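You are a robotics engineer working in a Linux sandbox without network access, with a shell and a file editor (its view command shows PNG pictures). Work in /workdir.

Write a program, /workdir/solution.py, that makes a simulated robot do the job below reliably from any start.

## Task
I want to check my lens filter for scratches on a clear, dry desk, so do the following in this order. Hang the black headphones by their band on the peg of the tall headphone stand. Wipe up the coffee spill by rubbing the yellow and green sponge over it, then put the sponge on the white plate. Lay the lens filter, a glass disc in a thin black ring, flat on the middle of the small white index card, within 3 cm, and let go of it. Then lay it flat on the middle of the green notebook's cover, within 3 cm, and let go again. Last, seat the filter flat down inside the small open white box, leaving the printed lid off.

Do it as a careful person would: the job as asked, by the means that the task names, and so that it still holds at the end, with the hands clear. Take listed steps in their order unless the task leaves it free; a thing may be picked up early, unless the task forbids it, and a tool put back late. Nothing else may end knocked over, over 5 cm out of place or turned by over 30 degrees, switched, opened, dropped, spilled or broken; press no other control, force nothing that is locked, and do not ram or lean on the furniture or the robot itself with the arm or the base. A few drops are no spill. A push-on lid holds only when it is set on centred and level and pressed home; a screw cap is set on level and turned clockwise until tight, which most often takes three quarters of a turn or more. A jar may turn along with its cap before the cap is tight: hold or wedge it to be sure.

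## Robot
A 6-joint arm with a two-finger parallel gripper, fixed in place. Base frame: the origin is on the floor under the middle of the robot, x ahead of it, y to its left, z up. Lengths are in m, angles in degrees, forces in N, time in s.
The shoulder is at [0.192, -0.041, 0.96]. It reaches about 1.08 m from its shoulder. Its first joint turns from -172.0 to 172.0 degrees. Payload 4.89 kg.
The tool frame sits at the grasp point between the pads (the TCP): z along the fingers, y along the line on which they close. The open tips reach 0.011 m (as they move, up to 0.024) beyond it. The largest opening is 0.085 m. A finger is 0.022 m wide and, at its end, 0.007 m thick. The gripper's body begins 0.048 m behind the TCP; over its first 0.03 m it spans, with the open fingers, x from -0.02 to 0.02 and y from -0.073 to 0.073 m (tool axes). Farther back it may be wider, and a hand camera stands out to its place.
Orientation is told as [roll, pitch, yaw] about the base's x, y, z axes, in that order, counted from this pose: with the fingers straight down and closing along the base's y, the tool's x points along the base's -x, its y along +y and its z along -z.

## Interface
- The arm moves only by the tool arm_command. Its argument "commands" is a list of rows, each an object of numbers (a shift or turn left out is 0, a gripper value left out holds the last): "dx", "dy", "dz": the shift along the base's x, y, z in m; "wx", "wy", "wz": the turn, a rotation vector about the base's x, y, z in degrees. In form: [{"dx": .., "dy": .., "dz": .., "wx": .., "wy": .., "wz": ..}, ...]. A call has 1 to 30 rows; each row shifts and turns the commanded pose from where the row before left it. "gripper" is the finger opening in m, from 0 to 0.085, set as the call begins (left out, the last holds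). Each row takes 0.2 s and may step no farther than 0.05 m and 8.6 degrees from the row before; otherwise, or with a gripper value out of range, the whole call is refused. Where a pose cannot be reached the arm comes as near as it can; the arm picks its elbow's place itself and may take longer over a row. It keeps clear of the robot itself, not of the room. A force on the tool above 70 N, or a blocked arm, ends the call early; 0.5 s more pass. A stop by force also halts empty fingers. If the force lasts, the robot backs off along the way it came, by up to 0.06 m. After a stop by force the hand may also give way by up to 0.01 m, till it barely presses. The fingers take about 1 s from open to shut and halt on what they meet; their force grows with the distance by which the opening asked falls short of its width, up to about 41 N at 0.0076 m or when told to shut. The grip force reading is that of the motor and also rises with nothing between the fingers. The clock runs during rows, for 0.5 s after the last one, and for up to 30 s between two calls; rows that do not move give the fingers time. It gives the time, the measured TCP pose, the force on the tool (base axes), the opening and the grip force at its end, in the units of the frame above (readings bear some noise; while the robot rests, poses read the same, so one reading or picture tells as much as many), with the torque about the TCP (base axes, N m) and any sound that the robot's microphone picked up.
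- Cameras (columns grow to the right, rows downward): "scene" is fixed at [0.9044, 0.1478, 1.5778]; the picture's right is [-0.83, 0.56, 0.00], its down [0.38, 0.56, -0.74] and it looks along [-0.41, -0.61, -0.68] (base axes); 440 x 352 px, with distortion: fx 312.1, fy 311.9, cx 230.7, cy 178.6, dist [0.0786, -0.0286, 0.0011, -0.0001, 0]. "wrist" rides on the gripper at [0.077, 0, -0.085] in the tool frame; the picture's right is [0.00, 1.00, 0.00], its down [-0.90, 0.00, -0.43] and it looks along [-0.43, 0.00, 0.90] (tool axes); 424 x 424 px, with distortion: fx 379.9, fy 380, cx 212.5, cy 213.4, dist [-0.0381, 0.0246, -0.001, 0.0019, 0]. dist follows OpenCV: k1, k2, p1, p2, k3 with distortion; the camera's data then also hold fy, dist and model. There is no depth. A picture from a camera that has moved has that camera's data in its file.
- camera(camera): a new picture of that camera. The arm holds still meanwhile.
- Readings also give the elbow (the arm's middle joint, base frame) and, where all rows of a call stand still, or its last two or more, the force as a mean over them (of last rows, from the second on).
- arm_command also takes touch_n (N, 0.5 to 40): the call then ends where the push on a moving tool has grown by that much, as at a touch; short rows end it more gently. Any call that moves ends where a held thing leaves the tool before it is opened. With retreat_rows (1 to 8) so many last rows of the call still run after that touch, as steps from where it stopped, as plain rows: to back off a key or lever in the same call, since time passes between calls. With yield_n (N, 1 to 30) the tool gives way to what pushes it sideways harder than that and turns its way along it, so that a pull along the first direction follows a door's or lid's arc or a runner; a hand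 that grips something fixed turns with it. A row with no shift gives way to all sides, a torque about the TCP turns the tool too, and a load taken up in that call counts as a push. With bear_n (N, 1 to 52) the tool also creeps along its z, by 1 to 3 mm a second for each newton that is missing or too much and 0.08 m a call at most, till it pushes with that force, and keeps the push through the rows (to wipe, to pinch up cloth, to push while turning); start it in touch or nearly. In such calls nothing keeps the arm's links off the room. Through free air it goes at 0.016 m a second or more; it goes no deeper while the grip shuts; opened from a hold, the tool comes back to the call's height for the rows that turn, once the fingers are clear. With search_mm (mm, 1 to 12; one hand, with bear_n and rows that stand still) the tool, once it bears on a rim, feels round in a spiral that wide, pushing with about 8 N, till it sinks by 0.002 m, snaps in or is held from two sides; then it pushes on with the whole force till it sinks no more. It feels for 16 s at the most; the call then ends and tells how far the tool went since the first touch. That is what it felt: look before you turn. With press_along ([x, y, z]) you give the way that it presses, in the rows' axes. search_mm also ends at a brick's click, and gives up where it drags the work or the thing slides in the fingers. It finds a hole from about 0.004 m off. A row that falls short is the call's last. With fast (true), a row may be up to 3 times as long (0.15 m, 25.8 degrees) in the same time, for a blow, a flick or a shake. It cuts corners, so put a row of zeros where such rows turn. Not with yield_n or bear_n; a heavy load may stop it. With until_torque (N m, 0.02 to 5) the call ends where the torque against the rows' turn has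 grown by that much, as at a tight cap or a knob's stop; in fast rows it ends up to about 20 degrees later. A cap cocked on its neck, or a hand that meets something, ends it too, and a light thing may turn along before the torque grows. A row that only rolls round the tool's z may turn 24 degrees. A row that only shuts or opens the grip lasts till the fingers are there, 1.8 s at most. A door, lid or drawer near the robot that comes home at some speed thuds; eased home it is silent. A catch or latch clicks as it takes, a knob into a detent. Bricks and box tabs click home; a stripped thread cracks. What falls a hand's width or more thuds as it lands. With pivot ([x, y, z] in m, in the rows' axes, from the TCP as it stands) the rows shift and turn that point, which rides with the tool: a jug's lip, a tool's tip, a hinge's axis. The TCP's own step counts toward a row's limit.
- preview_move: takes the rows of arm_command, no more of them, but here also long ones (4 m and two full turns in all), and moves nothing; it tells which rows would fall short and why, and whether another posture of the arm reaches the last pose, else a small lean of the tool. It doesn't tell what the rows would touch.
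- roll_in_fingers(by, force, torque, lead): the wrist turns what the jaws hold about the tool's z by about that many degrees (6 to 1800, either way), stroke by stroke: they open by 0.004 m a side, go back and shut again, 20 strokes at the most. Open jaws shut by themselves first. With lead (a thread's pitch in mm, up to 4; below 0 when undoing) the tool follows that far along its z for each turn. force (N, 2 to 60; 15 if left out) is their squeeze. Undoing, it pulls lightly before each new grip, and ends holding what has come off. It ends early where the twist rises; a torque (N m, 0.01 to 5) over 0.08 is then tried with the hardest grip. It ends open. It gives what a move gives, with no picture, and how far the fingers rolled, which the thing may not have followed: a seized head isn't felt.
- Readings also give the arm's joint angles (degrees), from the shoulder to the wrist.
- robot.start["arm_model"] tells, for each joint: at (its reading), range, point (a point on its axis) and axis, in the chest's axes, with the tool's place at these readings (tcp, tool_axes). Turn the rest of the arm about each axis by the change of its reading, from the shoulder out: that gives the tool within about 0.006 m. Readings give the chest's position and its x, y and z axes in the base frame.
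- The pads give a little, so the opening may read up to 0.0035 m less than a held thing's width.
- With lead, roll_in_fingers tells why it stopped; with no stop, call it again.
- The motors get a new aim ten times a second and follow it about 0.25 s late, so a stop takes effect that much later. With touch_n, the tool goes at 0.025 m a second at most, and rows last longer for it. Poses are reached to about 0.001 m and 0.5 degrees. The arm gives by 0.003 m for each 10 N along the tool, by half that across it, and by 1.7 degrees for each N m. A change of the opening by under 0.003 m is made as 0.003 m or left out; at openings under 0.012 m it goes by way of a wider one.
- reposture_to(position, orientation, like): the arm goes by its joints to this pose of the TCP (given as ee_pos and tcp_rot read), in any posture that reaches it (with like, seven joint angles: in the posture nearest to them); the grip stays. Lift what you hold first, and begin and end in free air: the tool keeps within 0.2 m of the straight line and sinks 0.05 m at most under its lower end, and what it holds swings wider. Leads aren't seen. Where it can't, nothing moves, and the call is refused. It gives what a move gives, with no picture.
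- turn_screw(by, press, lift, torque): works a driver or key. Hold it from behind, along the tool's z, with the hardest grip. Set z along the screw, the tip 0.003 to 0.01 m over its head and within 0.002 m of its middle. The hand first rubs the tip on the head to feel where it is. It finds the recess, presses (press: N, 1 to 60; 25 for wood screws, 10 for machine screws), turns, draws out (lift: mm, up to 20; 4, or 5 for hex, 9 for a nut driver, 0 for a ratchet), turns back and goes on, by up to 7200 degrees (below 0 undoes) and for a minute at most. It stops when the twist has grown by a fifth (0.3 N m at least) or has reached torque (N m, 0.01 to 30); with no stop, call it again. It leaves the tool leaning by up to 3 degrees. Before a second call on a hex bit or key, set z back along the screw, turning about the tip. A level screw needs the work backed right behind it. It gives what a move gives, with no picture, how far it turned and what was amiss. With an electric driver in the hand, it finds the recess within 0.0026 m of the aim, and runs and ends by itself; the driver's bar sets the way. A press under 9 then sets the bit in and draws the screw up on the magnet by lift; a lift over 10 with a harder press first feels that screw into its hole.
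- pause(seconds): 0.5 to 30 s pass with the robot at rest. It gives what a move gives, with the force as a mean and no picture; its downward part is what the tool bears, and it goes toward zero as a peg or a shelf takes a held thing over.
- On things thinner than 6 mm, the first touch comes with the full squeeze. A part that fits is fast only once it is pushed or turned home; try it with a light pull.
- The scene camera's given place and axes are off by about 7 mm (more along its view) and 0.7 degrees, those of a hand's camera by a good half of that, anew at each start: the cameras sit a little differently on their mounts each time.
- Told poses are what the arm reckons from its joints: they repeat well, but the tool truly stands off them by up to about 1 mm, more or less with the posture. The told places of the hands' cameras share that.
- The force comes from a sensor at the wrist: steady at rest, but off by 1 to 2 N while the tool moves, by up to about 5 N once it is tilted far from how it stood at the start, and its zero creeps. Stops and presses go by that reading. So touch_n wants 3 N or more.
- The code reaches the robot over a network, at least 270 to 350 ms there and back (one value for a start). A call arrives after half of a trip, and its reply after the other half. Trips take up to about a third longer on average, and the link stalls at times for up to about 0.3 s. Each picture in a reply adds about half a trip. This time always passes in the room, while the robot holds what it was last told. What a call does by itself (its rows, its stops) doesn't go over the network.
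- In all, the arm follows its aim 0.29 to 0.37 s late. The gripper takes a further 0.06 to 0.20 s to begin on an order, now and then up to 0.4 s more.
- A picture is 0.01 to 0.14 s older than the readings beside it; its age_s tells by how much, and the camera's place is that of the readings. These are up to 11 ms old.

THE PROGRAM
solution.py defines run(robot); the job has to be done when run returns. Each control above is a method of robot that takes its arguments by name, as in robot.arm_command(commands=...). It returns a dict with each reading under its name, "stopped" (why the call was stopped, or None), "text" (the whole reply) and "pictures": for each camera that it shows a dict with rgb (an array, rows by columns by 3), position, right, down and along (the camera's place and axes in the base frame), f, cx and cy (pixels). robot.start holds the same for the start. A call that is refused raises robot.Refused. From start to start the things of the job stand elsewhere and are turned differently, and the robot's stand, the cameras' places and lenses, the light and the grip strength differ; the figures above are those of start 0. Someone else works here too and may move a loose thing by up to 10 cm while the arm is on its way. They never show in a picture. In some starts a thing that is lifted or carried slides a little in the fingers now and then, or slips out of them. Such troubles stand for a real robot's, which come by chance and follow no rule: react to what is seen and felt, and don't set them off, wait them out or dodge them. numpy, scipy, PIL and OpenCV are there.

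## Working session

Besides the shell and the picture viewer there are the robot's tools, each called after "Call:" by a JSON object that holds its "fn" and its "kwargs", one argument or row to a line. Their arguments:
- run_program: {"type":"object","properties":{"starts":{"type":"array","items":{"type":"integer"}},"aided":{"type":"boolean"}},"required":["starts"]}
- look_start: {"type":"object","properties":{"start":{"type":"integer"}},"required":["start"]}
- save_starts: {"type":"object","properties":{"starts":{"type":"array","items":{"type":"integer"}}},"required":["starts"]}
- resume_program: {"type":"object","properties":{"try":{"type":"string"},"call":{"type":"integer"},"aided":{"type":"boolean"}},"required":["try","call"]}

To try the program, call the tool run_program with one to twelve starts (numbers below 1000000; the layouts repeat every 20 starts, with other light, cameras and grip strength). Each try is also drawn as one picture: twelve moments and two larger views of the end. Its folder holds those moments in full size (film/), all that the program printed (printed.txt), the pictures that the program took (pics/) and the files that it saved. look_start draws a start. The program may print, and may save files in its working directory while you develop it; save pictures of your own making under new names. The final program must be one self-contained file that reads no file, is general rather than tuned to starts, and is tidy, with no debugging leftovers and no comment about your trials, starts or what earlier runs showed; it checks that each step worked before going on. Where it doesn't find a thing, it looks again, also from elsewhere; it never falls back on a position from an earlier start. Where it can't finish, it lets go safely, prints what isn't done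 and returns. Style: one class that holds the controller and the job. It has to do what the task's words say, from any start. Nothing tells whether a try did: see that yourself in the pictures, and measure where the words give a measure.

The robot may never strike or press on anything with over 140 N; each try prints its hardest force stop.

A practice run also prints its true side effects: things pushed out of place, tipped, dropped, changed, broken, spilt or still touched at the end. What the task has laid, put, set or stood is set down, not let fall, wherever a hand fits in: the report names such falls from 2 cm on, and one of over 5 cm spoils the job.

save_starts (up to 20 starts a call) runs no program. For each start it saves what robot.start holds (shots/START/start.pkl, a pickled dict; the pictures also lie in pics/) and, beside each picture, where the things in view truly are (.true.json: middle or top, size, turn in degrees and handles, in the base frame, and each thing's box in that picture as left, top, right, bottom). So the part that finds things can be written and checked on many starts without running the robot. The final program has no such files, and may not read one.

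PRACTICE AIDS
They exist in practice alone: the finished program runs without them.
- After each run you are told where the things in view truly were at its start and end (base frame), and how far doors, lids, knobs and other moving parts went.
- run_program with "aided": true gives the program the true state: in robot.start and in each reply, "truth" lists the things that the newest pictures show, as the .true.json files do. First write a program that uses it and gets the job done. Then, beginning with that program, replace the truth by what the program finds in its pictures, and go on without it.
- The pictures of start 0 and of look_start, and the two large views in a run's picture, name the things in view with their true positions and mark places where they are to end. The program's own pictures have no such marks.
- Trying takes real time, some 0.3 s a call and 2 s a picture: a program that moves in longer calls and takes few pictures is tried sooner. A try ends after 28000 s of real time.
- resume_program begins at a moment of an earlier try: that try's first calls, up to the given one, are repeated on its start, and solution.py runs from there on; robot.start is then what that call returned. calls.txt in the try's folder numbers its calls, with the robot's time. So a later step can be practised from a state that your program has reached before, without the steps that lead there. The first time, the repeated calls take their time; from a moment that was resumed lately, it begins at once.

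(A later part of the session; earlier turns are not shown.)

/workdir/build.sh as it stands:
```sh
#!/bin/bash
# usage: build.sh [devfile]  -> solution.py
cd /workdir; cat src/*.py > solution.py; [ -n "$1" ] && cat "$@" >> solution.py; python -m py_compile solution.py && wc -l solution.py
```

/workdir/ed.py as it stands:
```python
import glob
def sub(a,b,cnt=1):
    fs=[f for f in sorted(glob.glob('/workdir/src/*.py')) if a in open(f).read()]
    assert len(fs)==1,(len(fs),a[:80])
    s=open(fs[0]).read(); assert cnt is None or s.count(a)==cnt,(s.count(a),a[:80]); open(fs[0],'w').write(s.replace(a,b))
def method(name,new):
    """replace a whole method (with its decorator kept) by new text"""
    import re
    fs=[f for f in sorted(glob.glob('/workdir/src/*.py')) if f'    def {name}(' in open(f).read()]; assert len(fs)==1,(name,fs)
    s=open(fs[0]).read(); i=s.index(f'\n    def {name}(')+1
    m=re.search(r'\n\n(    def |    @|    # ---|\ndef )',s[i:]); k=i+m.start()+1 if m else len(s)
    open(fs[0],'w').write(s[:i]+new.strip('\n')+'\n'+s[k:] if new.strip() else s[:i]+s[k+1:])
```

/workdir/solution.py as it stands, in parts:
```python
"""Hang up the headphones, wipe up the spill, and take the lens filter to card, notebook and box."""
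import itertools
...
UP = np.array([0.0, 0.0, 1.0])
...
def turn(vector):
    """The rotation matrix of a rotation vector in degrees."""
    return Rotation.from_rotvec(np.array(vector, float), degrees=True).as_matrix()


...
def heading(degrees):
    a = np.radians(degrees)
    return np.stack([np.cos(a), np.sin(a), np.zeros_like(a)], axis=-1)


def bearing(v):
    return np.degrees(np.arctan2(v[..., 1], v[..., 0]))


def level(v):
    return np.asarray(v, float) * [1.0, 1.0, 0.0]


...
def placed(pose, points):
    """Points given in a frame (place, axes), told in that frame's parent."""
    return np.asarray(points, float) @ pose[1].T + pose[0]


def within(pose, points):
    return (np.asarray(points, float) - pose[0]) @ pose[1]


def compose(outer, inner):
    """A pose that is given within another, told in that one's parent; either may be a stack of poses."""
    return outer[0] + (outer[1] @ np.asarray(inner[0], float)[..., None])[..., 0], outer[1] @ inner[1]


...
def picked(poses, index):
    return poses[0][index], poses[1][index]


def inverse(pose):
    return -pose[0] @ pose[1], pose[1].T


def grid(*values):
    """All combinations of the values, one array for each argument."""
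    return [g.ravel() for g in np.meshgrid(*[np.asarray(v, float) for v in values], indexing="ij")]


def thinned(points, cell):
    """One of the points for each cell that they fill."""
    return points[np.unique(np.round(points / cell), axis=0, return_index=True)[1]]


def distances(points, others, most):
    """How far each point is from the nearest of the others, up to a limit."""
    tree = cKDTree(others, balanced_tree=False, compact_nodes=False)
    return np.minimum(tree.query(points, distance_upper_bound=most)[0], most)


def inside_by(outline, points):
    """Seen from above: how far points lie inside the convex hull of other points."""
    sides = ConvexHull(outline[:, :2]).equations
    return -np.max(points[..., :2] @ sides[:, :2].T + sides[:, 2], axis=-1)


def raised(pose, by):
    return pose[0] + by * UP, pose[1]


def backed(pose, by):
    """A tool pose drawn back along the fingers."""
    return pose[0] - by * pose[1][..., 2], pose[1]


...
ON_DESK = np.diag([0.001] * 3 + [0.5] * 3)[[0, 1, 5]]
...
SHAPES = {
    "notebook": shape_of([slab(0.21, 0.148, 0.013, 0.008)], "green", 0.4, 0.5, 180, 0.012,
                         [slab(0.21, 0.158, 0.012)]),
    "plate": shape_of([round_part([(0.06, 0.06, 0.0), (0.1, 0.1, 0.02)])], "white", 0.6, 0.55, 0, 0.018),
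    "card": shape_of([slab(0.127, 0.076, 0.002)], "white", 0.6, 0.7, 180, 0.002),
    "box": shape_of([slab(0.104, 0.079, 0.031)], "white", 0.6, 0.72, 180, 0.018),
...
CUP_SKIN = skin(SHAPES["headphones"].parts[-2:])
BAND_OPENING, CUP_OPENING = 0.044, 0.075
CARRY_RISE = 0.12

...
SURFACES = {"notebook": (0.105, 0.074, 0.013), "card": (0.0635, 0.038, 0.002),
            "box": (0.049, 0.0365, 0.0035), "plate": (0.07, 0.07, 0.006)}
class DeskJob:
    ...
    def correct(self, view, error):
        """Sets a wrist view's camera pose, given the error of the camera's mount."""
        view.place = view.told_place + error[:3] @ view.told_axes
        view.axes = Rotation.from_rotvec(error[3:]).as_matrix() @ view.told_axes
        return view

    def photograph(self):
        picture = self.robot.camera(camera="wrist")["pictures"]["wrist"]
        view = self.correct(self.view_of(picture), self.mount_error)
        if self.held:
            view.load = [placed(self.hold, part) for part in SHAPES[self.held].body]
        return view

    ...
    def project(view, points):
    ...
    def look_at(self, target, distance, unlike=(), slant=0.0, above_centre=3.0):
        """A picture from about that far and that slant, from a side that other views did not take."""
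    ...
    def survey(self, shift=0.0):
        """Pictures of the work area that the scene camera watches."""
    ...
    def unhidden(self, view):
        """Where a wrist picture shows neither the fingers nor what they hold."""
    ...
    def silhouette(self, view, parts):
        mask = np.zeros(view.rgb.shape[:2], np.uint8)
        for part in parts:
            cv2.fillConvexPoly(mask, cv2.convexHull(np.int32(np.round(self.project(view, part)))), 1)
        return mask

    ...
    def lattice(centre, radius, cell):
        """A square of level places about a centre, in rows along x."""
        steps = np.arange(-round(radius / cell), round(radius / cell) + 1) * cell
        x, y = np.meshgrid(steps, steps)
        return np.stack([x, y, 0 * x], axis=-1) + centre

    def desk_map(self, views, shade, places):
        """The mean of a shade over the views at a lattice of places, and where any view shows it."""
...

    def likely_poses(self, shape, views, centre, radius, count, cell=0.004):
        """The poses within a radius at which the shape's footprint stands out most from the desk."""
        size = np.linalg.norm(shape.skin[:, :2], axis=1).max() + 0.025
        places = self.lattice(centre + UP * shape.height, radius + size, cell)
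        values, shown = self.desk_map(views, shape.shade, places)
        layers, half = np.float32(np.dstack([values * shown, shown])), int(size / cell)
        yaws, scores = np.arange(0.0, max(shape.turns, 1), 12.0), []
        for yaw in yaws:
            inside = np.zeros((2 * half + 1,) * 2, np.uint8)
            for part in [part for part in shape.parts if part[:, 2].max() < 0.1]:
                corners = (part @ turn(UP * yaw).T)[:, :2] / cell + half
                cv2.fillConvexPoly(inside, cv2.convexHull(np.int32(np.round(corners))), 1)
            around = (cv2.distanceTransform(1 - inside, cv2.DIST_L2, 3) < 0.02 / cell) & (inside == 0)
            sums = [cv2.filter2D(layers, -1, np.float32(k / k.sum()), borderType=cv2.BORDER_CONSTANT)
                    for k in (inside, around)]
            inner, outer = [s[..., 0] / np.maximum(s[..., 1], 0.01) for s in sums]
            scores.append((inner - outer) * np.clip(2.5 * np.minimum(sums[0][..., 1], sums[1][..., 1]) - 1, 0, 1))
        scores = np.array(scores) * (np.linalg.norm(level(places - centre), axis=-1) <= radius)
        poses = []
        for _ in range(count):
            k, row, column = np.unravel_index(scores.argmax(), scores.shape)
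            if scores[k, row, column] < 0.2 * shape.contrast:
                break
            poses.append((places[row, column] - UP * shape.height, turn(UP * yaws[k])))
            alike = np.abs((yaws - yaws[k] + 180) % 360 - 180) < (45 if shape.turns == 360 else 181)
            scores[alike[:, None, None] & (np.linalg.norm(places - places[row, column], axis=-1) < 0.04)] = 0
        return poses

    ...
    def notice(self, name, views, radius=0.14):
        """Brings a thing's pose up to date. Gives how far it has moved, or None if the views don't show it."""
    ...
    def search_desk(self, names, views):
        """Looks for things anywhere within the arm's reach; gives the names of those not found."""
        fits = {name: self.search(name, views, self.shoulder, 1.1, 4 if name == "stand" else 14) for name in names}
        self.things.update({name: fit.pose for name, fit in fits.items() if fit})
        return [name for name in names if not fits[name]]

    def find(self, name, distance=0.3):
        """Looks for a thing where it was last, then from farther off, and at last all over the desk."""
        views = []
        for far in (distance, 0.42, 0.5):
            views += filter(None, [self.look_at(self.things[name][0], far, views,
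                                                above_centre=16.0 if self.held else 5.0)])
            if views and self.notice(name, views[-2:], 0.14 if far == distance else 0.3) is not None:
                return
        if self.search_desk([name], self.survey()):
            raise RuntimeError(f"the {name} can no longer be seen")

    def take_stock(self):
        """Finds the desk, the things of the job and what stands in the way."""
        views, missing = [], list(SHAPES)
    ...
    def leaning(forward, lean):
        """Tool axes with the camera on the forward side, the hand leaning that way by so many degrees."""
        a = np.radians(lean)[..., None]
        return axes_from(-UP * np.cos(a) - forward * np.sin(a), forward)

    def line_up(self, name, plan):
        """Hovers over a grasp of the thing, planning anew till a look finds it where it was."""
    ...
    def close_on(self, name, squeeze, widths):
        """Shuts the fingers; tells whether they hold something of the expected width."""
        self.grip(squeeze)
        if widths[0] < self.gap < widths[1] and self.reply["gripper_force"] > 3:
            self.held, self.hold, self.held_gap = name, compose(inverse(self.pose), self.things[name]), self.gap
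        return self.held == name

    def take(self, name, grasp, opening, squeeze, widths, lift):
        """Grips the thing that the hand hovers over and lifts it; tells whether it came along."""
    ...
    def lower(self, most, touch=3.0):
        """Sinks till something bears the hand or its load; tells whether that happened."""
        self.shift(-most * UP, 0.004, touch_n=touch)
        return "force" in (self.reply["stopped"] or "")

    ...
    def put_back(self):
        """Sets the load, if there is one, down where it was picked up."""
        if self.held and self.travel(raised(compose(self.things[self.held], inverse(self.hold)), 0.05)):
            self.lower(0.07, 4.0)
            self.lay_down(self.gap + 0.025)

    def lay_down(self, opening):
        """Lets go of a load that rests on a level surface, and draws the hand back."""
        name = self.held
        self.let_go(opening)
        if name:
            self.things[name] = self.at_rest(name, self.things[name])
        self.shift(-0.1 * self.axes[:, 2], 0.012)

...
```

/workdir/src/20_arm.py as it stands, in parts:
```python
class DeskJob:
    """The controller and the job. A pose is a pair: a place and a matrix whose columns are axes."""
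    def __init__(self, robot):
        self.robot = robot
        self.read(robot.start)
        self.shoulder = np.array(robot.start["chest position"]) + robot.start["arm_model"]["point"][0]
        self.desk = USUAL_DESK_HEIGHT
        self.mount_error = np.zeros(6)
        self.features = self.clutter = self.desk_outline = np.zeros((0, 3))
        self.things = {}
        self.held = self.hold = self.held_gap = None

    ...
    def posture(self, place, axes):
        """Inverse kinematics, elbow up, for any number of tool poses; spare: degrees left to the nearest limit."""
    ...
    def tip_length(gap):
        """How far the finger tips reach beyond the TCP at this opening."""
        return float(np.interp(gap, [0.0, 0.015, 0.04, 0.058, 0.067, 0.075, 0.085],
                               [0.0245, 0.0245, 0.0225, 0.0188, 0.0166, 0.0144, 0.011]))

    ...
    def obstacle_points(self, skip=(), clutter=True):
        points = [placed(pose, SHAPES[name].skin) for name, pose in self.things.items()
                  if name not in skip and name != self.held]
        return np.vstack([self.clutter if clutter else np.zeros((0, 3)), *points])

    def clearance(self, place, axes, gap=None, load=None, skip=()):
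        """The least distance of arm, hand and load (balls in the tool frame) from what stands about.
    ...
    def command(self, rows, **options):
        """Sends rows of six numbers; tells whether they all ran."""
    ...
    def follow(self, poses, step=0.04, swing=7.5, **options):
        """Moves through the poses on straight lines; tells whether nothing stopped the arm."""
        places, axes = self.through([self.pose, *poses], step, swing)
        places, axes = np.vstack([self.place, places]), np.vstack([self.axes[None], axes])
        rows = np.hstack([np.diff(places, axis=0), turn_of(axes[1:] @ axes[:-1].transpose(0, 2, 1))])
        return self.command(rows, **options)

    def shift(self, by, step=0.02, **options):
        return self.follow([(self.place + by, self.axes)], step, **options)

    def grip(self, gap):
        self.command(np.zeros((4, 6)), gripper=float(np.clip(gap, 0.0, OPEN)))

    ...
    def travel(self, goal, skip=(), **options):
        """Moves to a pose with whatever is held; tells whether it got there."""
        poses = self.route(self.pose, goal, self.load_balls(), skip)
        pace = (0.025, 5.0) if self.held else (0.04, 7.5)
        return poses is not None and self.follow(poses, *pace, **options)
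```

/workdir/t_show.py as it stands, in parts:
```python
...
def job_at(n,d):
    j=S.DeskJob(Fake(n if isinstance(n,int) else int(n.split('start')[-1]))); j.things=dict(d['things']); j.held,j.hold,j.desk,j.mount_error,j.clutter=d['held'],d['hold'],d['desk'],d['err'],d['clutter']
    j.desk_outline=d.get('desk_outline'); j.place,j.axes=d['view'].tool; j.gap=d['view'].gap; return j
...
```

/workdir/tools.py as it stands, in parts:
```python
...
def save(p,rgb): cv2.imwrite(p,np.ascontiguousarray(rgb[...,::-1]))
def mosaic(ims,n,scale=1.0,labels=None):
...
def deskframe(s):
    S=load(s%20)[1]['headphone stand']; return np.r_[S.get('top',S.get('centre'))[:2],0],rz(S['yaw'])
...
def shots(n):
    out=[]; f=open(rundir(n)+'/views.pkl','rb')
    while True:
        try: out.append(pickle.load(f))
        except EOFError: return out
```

View /workdir/tmp/a.png

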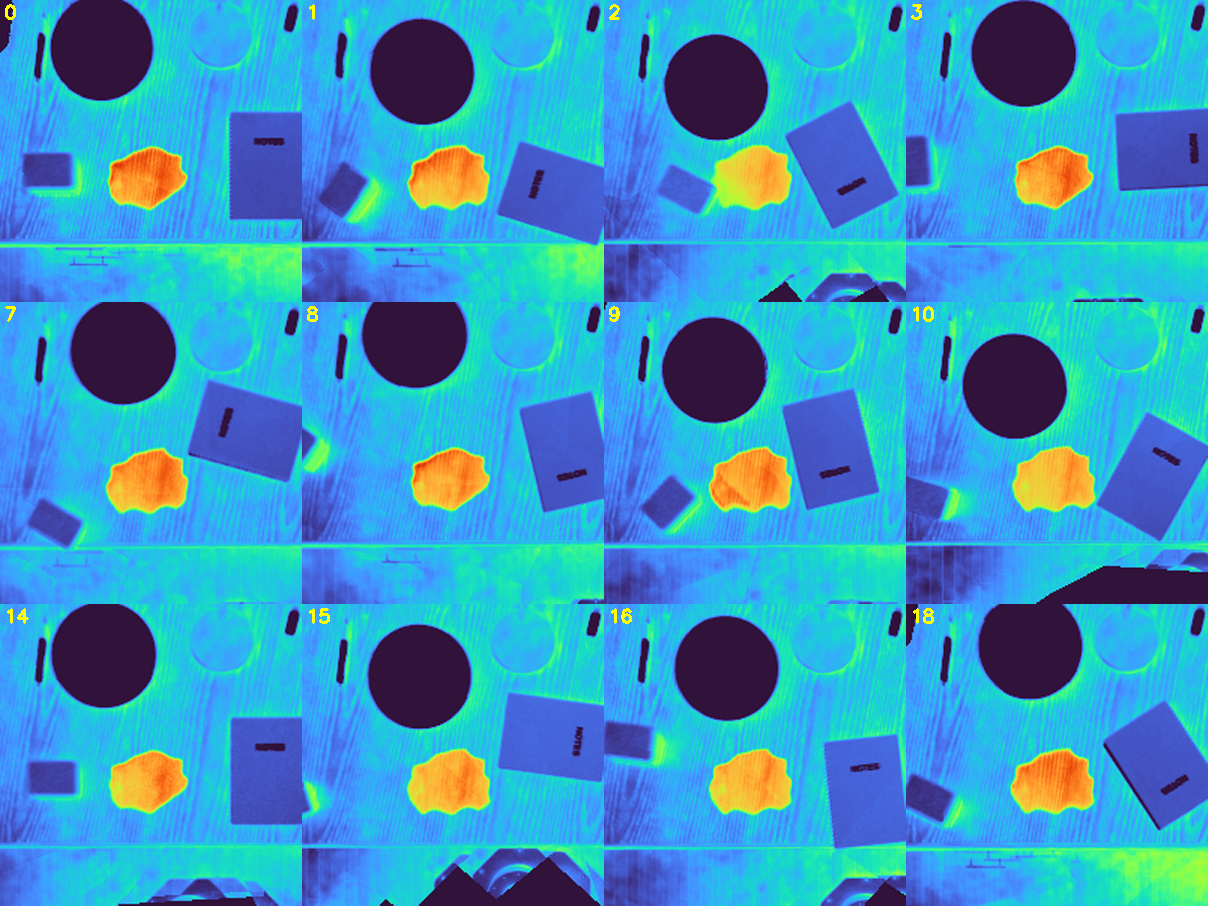

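```bash
cd /workdir; python - <<'EOF'
from ed import *
sub('''            if views and self.notice(name, views[-2:], 0.14 if far == distance else 0.3) is not None:
                return
        if self.search_desk([name], self.survey()):
            raise RuntimeError(f"the {name} can no longer be seen")
''','''            if views and self.notice(name, views[-2:], 0.14 if far == distance else 0.3) is not None:
                return views[-2:]
        views = self.survey()
        if self.search_desk([name], views):
            raise RuntimeError(f"the {name} can no longer be seen")
        return views
''')
sub('''"""Looks for a thing where it was last, then from farther off, and at last all over the desk."""''','''"""Looks for a thing where it was last, then from farther off, then everywhere; gives the views."""''')
sub('''def raised(pose, by):''','''def disc(width):
    return cv2.getStructuringElement(cv2.MORPH_ELLIPSE, (width, width))


def raised(pose, by):''')
sub('''    def likely_poses(self''','''    def bare_desk_map(self, views, shade, places):
        """A desk map that leaves out what the known things cover or hide."""
        parts = [placed(pose, part) for name, pose in self.things.items() if name != self.held for part in SHAPES[name].body]
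        masked = []
        for view in views:
            covered = self.silhouette(view, [part for part in parts if ((part - view.place) @ view.axes[2]).min() > 0.02])
            masked.append(Record(**{**vars(view), "maps": {"unhidden": self.unhidden(view) & (cv2.dilate(covered, disc(7)) == 0)}}))
        return self.desk_map(masked, shade, places)

    def likely_poses(self''')
sub('BAND_OPENING, CUP_OPENING = 0.044, 0.075\n','BAND_OPENING, CUP_OPENING, SPONGE_OPENING, FILTER_OPENING, LEAD_OPENING = 0.044, 0.075, 0.08, 0.075, 0.028\nSPONGE_SIZE = np.array([0.089, 0.061])\n')
EOF
cat > src/70_wipe.py <<'EOF'

    # ------------------------------------------------------------------ sponge

    def find_spill(self, views):
        """The places that the coffee covers: the brownest broad patch on the desk."""
        places = self.lattice(level(self.shoulder) + UP * self.desk, 1.05, 0.004)
        brown, shown = self.bare_desk_map(views, "brown", places)
        inside = inside_by(self.desk_outline, places)
        excess = (brown - np.median(brown[shown & (inside > 0)])) * shown
        broad = cv2.blur(excess, (17, 17)) * (inside > 0)
        peak = np.unravel_index(broad.argmax(), broad.shape)
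        if broad[peak] < 0.3:
            return None
        wet = cv2.morphologyEx(np.uint8(cv2.blur(excess, (3, 3)) > 0.5 * broad[peak]), cv2.MORPH_OPEN, disc(5))
        labels = cv2.connectedComponents(wet * (np.linalg.norm(places - places[peak], axis=-1) < 0.14).astype(np.uint8))[1]
        return places[labels == np.bincount(labels[labels > 0]).argmax()]

    def coffee_left(self, spill):
        """The places in and about the spill that still look wet from two sides."""
        middle, views = spill.mean(axis=0), []
        for _ in range(2):
            views += filter(None, [self.look_at(middle, 0.36, views, slant=12.0, above_centre=16.0)])
        places = self.lattice(middle, 0.16, 0.002)
        brown, shown = self.bare_desk_map(views, "brown", places)
        near = distances(places, spill, 0.02) < 0.015
        if (shown & near).sum() < 0.7 * near.sum():
            raise RuntimeError("the wiped place cannot be seen")
        excess = cv2.blur((brown - np.median(brown[shown])) * shown, (3, 3))
        return places[cv2.morphologyEx(np.uint8(near & (excess > 0.33)), cv2.MORPH_OPEN, disc(3)) > 0]

    def pose_on_plate(self, grasp):
        """The best tool pose for setting the sponge on the plate with this grasp, and its cost."""
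        yaw, side, off = grid(np.arange(0, 360, 15), np.arange(0, 360, 60), [0.0, 0.012])
        middle = self.things["plate"][0] + UP * SURFACES["plate"][2]
        poses = compose((middle + heading(side) * off[:, None], turn(yaw[:, None] * UP)), grasp)
        room = np.min([self.clearance(*pose, gap=SPONGE_OPENING, skip=["plate", "sponge"])
                       for pose in (poses, raised(poses, 0.05), backed(poses, 0.1))], axis=0)
        costs = 40 * off + 60 * np.maximum(0.045 - room, 0) + np.abs(self.posture(*poses).joints[:, 5]) / 600
        costs[room < 0.018] = np.inf
        return picked(poses, costs.argmin()), costs.min()

    def plan_sponge_grasp(self):
        """A grasp across the sponge's width, leaning along its length if the plate cannot be reached else."""
        side, lean = grid([0, 180], np.arange(-30, 31, 10))
        own = UP * (0.024 + 0.00016 * np.abs(lean))[:, None], self.leaning(heading(side), lean)
        poses = compose(self.things["sponge"], own)
        room = np.min([self.clearance(*pose, gap=SPONGE_OPENING, skip=["sponge"])
                       for pose in (poses, backed(poses, 0.12))], axis=0)
        costs = ((lean / 25) ** 2 + 50 * np.maximum(0.02 - room, 0) + np.abs(self.posture(*poses).joints[:, 5]) / 400
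                 + [self.pose_on_plate(picked(own, i))[1] for i in range(len(lean))])
        costs[room < 0.001] = np.inf
        return Record(own=picked(own, costs.argmin()), hover=0.12) if np.isfinite(costs.min()) else None

    def take_sponge(self):
        for _ in range(5):
            if self.held:
                return
            grasp = self.line_up("sponge", self.plan_sponge_grasp)
            if grasp is None:
                raise RuntimeError("the sponge lies where the hand cannot take it")
            self.take("sponge", grasp, SPONGE_OPENING, 0.04, (0.0403, 0.05), 0.04)
        if not self.held:
            raise RuntimeError("the sponge would not stay in the hand")

    def plan_wiping(self, wet, margin, cell=0.002):
        """The tool's poses along loops, from the outside in, that rub the sponge over the wet places."""
        places = self.lattice(wet.mean(axis=0), 0.22, cell)
        blocked = distances(places, level(np.vstack([self.clutter, self.shoulder])), 0.02) < 0.012
        for name, pose in self.things.items():
            if name != "sponge":
                blocked |= inside_by(placed(pose, SHAPES[name].skin), places) > -margin
        spots = tuple(np.int32(np.round((wet - places[0, 0]) / cell))[:, [1, 0]].T)
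        best = None
        for yaw in np.arange(0.0, 360.0, 10.0):
            footprint = np.uint8(np.all(np.abs(self.lattice(0 * UP, 0.056, cell) @ turn(UP * yaw))[..., :2] < SPONGE_SIZE / 2, axis=-1))
            allowed = cv2.dilate(np.uint8(blocked), footprint) == 0
            missed = np.mean(cv2.dilate(np.uint8(allowed), footprint)[spots] == 0)
            nearest = places[allowed][cKDTree(places[allowed]).query(thinned(wet, 0.012))[1]]
            poses = compose((nearest, turn(UP * yaw)), inverse(self.hold))
            poses = poses[0], np.broadcast_to(poses[1], (len(nearest), 3, 3))
            room = self.clearance(*poses, skip=["notebook", "plate", "card"]).min()
            last_joint = self.posture(*poses).joints[:, 5].mean()
            cost = 60 * missed + 30 * max(0.03 - room, 0) + abs(last_joint - self.posture(*self.pose).joints[5]) / 500
            if room > 0.008 and (best is None or cost < best[0]):
                best = cost, yaw, allowed, nearest
        if best is None:
            raise RuntimeError("the sponge cannot be brought to the spill")
        _, yaw, allowed, nearest = best
        around = np.vstack([nearest + 0.008 * heading(side) for side in np.arange(0.0, 360.0, 45.0)])
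        labels = cv2.connectedComponents(np.uint8(allowed & (inside_by(around, places) > 0)))[1]
        depth = cv2.distanceTransform(np.uint8(labels == np.bincount(labels[labels > 0]).argmax()), cv2.DIST_L2, 5) * cell
        way = []
        for inset in np.arange(0.0, depth.max(), 0.022):
            contour = max(cv2.findContours(np.uint8(depth > inset), cv2.RETR_EXTERNAL, cv2.CHAIN_APPROX_NONE)[0], key=len)
            loop = places[tuple(cv2.approxPolyDP(contour, 1.0, True)[:, 0, ::-1].T)]
            loop = np.roll(loop, -np.linalg.norm(loop - (way[-1] if way else self.place), axis=1).argmin(), axis=0)
            way += [*loop, loop[0]]
        return [compose((place, turn(UP * yaw)), inverse(self.hold)) for place in way[::-1] + way[1:]]

    def rub(self, poses):
        """Presses the sponge on the desk and moves it through the poses."""
        if self.travel(raised(poses[0], 0.04)) and self.shift(-0.025 * UP) and self.lower(0.035) and self.held:
            if abs(self.place[2] - poses[0][0][2]) < 0.015:
                pressing = dict(bear_n=6.0, press_along=[0.0, 0.0, -1.0])
                self.command(np.zeros((3, 6)), **pressing)
                self.follow([(level(place) + UP * self.place[2], axes) for place, axes in poses], 0.012, **pressing)
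        self.shift(0.04 * UP, 0.01)

    def wipe_spill(self, spill):
        wet = spill
        for margin in (0.005, 0.004, 0.003, 0.002, 0.002):
            self.take_sponge()
            self.rub(self.plan_wiping(wet, margin))
            wet = self.coffee_left(spill)
            if len(wet) < 10:
                return
        raise RuntimeError("some coffee is left")

    def put_sponge_on_plate(self):
        for _ in range(5):
            self.find("plate", 0.36)
            self.take_sponge()
            pose, cost = self.pose_on_plate(inverse(self.hold))
            if not np.isfinite(cost):
                self.put_back()
            elif self.travel(raised(pose, 0.05)) and self.shift(-0.025 * UP) and self.lower(0.045) and self.held:
                self.lay_down(SPONGE_OPENING)
                self.find("plate", 0.36)
                self.find("sponge")
                if np.linalg.norm(level(self.things["sponge"][0] - self.things["plate"][0])) < 0.03:
                    return
        raise RuntimeError("the sponge would not stay on the plate")
EOF
cat > src/80_filter.py <<'EOF'

    # ------------------------------------------------------------------ lens filter

    def middle_of(self, name):
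        return self.things[name][0] + UP * SURFACES[name][2]

    def lead_near(self, views, centre):
        """The places about a centre where the pictures show a long, dark cable."""
        places = self.lattice(centre + 0.002 * UP, 0.11, 0.001)
        dark, shown = self.desk_map(views[-1:], "dark", places)
        ridge = cv2.morphologyEx(np.where(shown, dark, dark.max()), cv2.MORPH_TOPHAT, disc(11))
        shown &= np.linalg.norm(level(places - self.things["filter"][0]), axis=-1) > 0.036
        strokes = cv2.morphologyEx(np.uint8(shown & (ridge > 0.5)), cv2.MORPH_OPEN, disc(3))
        _, labels, sizes, _ = cv2.connectedComponentsWithStats(strokes)
        return places[(labels > 0) & (np.hypot(sizes[:, 2], sizes[:, 3]) > 60)[labels]]

    def move_lead(self, name, lead):
        """Pinches the lead where it crosses a thing's middle, and lays it aside."""
        middle = self.middle_of(name)
        near = lead[np.linalg.norm(lead - lead[np.linalg.norm(lead - middle, axis=1).argmin()], axis=1) < 0.022]
        spot = level(near.mean(axis=0)) + UP * middle[2]
        along = np.linalg.svd(level(near - spot), full_matrices=False)[2][0]
        across = np.cross(UP, along) * np.sign(np.cross(UP, along) @ (middle - self.shoulder))
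        facing, side, far, lean = grid([-1, 1], [1, -1], [0.1, 0.085, 0.07, 0.055], [0, 15, 30])
        axes = self.leaning(along * facing[:, None], 0 * lean)
        pinches = spot - self.tip_length(LEAD_OPENING) * axes[..., 2], axes
        tips = spot + across * (side * far - across @ (spot - middle))[:, None] + UP * 0.012
        axes = turn(np.cross(across, UP) * lean[:, None]) @ axes
        ends = tips - self.tip_length(0.0) * axes[..., 2], axes
        room = np.min([self.clearance(*pose, gap=LEAD_OPENING, skip=[name, "card", "notebook"])
                       for pose in (pinches, ends, raised(ends, 0.02), backed(ends, 0.06))], axis=0)
        costs = ((side < 0) - 20 * far + lean / 60 + 50 * np.maximum(0.025 - room, 0)
                 + np.abs(self.posture(*pinches).joints[:, 5] - self.posture(*self.pose).joints[5]) / 600)
        best = np.where(room > 0.008, costs, np.inf).argmin()
        pinch, end = picked(pinches, best), picked(ends, best)
        if room[best] > 0.008 and self.travel(raised(pinch, 0.04), gripper=LEAD_OPENING) and self.shift(-0.028 * UP):
            if self.lower(0.018):
                self.shift(0.0018 * UP)
                self.grip(0.0)
                self.follow([raised(pinch, 0.025), raised(end, 0.015), end], 0.008, 3.0, touch_n=6)
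                self.grip(0.018)
            self.shift(-0.06 * self.axes[:, 2])

    def free_place_on(self, name):
        """A place for the filter near a thing's middle, and the lead near it, which is moved if in the way."""
        side, off = grid(np.arange(0, 360, 30), [0.0, 0.005, 0.01, 0.015, 0.02])
        for allowed in (0.006, 0.011, 0.011, 0.021):
            lead = self.lead_near(self.find(name, 0.3), self.middle_of(name))
            if name == "box" or not len(lead):
                return 0 * UP, lead
            offsets = heading(side) * off[:, None]
            free = distances(level(self.middle_of(name) + offsets), level(lead), 0.045)
            usable = (free > 0.036) & (off < allowed)
            if usable.any():
                return offsets[np.where(usable, off - 0.6 * free, np.inf).argmin()], lead
            self.move_lead(name, lead)
        raise RuntimeError(f"the headphones' lead lies across the {name}")

    def finger_costs(self, poses, rest, lead):
        """How ill the open fingers fit at these tool poses, round a filter that rests at that place."""
        base = self.surface_under(rest)
        room = np.min([self.clearance(*pose, gap=FILTER_OPENING, skip=["filter", base])
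                       for pose in (poses, backed(poses, 0.11))], axis=0)
        closing = poses[1][..., 1]
        tips = np.stack([rest + closing * out + np.cross(closing, UP) * side
                         for out in (-0.043, -0.032, 0.032, 0.043) for side in (-0.011, 0.0, 0.011)], axis=1)
        costs = 60 * np.maximum(0.015 - room, 0) + np.abs(self.posture(*poses).joints[:, 5] - self.posture(*self.pose).joints[5]) / 400
        if len(lead):
            costs += 400 * (0.012 - distances(level(tips), level(lead), 0.012).min(axis=1))
        if base:
            spare = np.min(SURFACES[base][:2] - np.abs(within(self.things[base], tips)[..., :2]), axis=(1, 2))
            costs += 500 * np.maximum(0.006 - spare, 0)
        if base == "box":
            costs += 100 * (closing @ self.things["box"][1][:, 1]) ** 2
        return np.where(room > 0.001, costs, np.inf)

    def plan_filter_grasp(self, lead):
        """The fingers' tips on either side of the filter, on the surface that it lies on."""
        yaw, lean = grid(np.arange(0, 360, 5), [0, -10, 10, -20, 20])
        axes = self.leaning(heading(yaw), lean)
        tips = UP * 0.011 * np.abs(np.sin(np.radians(lean)))[:, None]
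        own = tips - self.tip_length(FILTER_OPENING) * axes[..., 2], axes
        costs = self.finger_costs(compose(self.things["filter"], own), self.things["filter"][0], lead) + np.abs(lean) / 8
        return Record(own=picked(own, costs.argmin()), hover=0.11) if np.isfinite(costs.min()) else None

    def take_filter(self):
        """Feels for the surface beside the filter, grips its ring just above that, and lifts it."""
        lead = self.lead_near(self.find("filter", 0.26), self.things["filter"][0])
        grasp = self.line_up("filter", lambda: self.plan_filter_grasp(lead))
        if grasp is None:
            raise RuntimeError("the filter lies where the hand cannot take it")
        goal = compose(self.things["filter"], grasp.own)
        self.grip(FILTER_OPENING)
        if self.follow([backed(goal, 0.055)]) and self.follow([raised(goal, 0.012)], 0.01, touch_n=5):
            if self.lower(0.02) and self.place[2] < goal[0][2] + 0.0035:
                self.things["filter"] = raised(self.things["filter"], self.place[2] - goal[0][2])
                self.shift(0.0052 * UP)
                if self.close_on("filter", 0.055, (0.0563, 0.063)):
                    self.shift(0.045 * UP, 0.008)
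        if not self.held:
            self.grip(FILTER_OPENING)
            self.follow([backed(goal, grasp.hover)], 0.015)
        return bool(self.held)

    def pose_for_filter(self, place, lead):
        """The best tool pose for laying the held filter at a place, or None."""
        yaw = bearing(self.things["box"][1][:, 0]) + np.arange(0.0, 360.0, 2.0)
        poses = compose((place, turn(yaw[:, None] * UP)), inverse(self.hold))
        costs = self.finger_costs(poses, place, lead)
        return picked(poses, costs.argmin()) if np.isfinite(costs.min()) else None

    def lay_filter(self, name, offset, lead):
        """Carries the held filter low over the desk, and lets go when the thing bears it."""
        for _ in range(4):
            pose = self.held and self.pose_for_filter(self.middle_of(name) + offset, lead)
            if not pose or not self.travel(raised(pose, 0.05), skip=["notebook", "card"]):
                return False
            view = self.photograph()
            fit = self.fit(SHAPES[name], [view], self.things[name], stiffness=0.5)
            if fit.seen > 0.1 and fit.support < 0.6:
                self.find(name, 0.3)
                continue
            self.things[name] = fit.pose
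            self.centre_hold(view)
            pose = self.pose_for_filter(self.middle_of(name) + offset, lead)
            if pose and self.follow([raised(pose, 0.04)], 0.01) and self.follow([raised(pose, 0.01)], 0.006, touch_n=4):
                if self.lower(0.018) and self.held and abs(self.place[2] - pose[0][2]) < 0.005:
                    self.lay_down(0.067 if name == "box" else FILTER_OPENING)
                    return True
            self.shift(0.03 * UP, 0.008)
        return False

    def centre_hold(self, view):
        """Corrects the hold for a filter that has slid along the pads."""
        bare = Record(**{**vars(view), "load": [], "maps": {}})
        fit = self.fit(SHAPES["filter"], [bare], compose(self.pose, self.hold), ON_DESK[:2], stiffness=1.0)
        if fit.support > 0.6:
            self.hold = compose(inverse(self.pose), fit.pose)

    def move_filter(self, name):
        for _ in range(6):
            if not self.held:
                offset, lead = self.free_place_on(name)
            if (self.held or self.take_filter()) and self.lay_filter(name, offset, lead):
                if self.notice("filter", self.find(name, 0.3), 0.06) is None:
                    self.find("filter", 0.26)
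                if np.linalg.norm(level(self.things["filter"][0] - self.things[name][0])) < 0.024:
                    return
        raise RuntimeError(f"the filter would not stay at the middle of the {name}")
EOF
python - <<'EOF'
from ed import *
method('at_rest','''
    def surface_under(self, place):
        """The name of the uppermost thing at a place that others may lie on, or None for the bare desk."""
        names = [name for name, (x, y, _) in SURFACES.items()
                 if name in self.things and np.all(np.abs(within(self.things[name], place)[:2]) < (x, y))]
        return max(names, key=lambda name: SURFACES[name][2], default=None)

    def at_rest(self, name, pose):
        """A thing's pose when it lies level on whatever is under that place."""
        base = self.surface_under(pose[0]) if name in ("filter", "sponge") else None
        return level(pose[0]) + UP * (self.desk + (SURFACES[base][2] if base else 0.0)), turn(UP * bearing(pose[1][:, 0]))
''')
EOF
cat > src/90_job.py <<'EOF'

    # ------------------------------------------------------------------ the job

    def look_around(self):
        views = self.take_stock()
        self.spill = self.find_spill(views)
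        if self.spill is None:
            self.spill = self.find_spill(views + self.survey(8.0))
        if self.spill is None:
            raise RuntimeError("no spill was seen")

    def clear_off(self):
        """Sets down what is held and lifts the hand clear of everything."""
        self.put_back()
        places, axes = self.place + np.outer([0.15, 0.1, 0.05], UP), self.axes
        for place in places:
            if self.travel((place, axes)):
                return

    def work(self):
        steps = [("look over the desk", self.look_around),
                 ("hang up the headphones", self.hang_headphones),
                 ("wipe up the spill", lambda: self.wipe_spill(self.spill)),
                 ("put the sponge on the plate", self.put_sponge_on_plate),
                 ("lay the filter on the card", lambda: self.move_filter("card")),
                 ("lay the filter on the notebook", lambda: self.move_filter("notebook")),
                 ("seat the filter in the box", lambda: self.move_filter("box"))]
        for done, (_, step) in enumerate(steps):
            try:
                step()
            except (RuntimeError, self.robot.Refused) as trouble:
                print(f"Not done: {', '.join(name for name, _ in steps[done:])} ({trouble}).")
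                self.clear_off()
                return
        print("All steps are done.")


def run(robot):
    DeskJob(robot).work()
EOF
sed -i 's/^        self.things = {}$/        self.things, self.spill = {}, None/' src/20_arm.py; ./build.sh
cat > t_spill.py <<'EOF'
from t_show import *
from solution import *
import time
ims=[];L=[];im2=[]
for n in (0,1,2,3,7,8,9,10,14,15,16,18):
    D=shots(n); d=D[14]; j=job_at(n,d); V=[j.correct(x['view'],d['err']) for x in D[:13]]; j.things=dict(D[13]['things']); j.held=None
    for v in V: v.maps={}
    t=time.time(); j.spill=j.find_spill(V); t1=time.time(); o,R=deskframe(n)
    j.things=dict(D[-1]['things']); g=j.plan_sponge_grasp(); pp,c=j.pose_on_plate(g.own); t2=time.time()
    j.place,j.axes=compose(j.things['sponge'],g.own); j.held='sponge'; j.hold=inverse(g.own); j.gap=0.041
    W=j.plan_wiping(j.spill,0.005)
    print(n,len(j.spill)*0.16,((j.spill.mean(0)-o)@R).round(3),'lean',np.degrees(np.arcsin(-g.own[1][2,0])).round(),'platecost',round(c,2),j.clearance(*pp,0.08,skip=['plate']).round(3),len(W),round(t1-t,1),round(t2-t1,1),round(time.time()-t2,1))
    im=np.zeros((330,330,3),np.uint8); px=lambda P:np.int32((((P-o)@R)[...,:2]-[-0.42,0.08])*[600,-600])
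    for x in px(j.spill): cv2.circle(im,tuple(map(int,x)),1,(150,80,0),-1)
    for x in px(j.obstacle_points()): cv2.circle(im,tuple(map(int,x)),1,(80,120,255),-1)
    cv2.polylines(im,[px(np.array([w[0] for w in W]))],False,(255,255,255))
    for w in W[len(W)//2-12:len(W)//2:3]: cv2.polylines(im,[cv2.convexHull(px(placed(compose(w,j.hold),SHAPES['sponge'].parts[0])))],True,(0,200,0))
    ims.append(im); L.append(n)
    v=D[-2]['view']; j.held=None; lead=j.lead_near([v],j.middle_of('card')); im=v.rgb.copy()
    for x in j.project(v,lead): im[int(round(x[1]))%424,int(round(x[0]))%424]=(255,0,255)
    c=j.project(v,j.middle_of('card')); im2.append(cv2.getRectSubPix(im,(220,220),tuple(c)))
save('tmp/a.png',mosaic(ims,4,1,L)); save('tmp/b.png',mosaic(im2,6,1,L))
EOF
python t_spill.py
```

```text
1440 solution.py
0 137.6 [-0.149 -0.274  0.76 ] lean 10.0 platecost 0.01 [0.06] 63 0.4 0.2 0.7
1 151.68 [-0.147 -0.276  0.761] lean -0.0 platecost 0.02 [0.048] 63 0.3 0.4 0.6
2 143.36 [-0.142 -0.274  0.76 ] lean -0.0 platecost 0.01 [0.06] 43 0.3 0.3 0.6
3 135.36 [-0.149 -0.272  0.76 ] lean -0.0 platecost 0.03 [0.055] 71 0.3 0.3 0.6
7 153.6 [-0.146 -0.279  0.761] lean 10.0 platecost 0.04 [0.058] 59 0.3 0.3 0.6
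8 138.08 [-0.148 -0.272  0.76 ] lean 20.0 platecost 0.03 [0.051] 73 0.3 0.4 0.7
9 158.72 [-0.147 -0.277  0.76 ] lean -0.0 platecost 0.01 [0.056] 53 0.3 0.3 0.6
10 157.92000000000002 [-0.144 -0.276  0.761] lean -0.0 platecost 0.0 [0.06] 49 0.3 0.3 0.6
14 134.72 [-0.147 -0.273  0.762] lean -0.0 platecost 0.01 [0.048] 75 0.4 0.3 0.6
15 157.44 [-0.146 -0.277  0.76 ] lean -0.0 platecost 0.01 [0.06] 77 0.3 0.3 0.6
16 157.76 [-0.147 -0.277  0.76 ] lean 10.0 platecost 0.02 [0.06] 71 0.3 0.3 0.6
18 155.36 [-0.146 -0.276  0.761] lean 10.0 platecost 0.05 [0.046] 83 0.4 0.3 0.6
```

```bash
cd /workdir; ls; wc -l src/*.py
```

```text
__pycache__
base.py
build.sh
cache.py
dev.py
e1.py
e2.py
e3.py
e4.py
ed.py
fake.py
fit1.py
fit2.py
hull.py
log.txt
pics
runs
shots
solution.py
src
start0
stub.py
t_cal.py
t_crop.py
t_dbg.py
t_find.py
t_plan.py
t_show.py
t_spill.py
t_st.py
t_sv.py
tmp
tools.py
views.pkl
  126 src/00_head.py
  106 src/10_shapes.py
  193 src/20_arm.py
  103 src/30_cam.py
  100 src/35_calib.py
  231 src/40_find.py
   85 src/50_hand.py
  176 src/60_head.py
  132 src/70_wipe.py
  149 src/80_filter.py
   39 src/90_job.py
 1440 total
```

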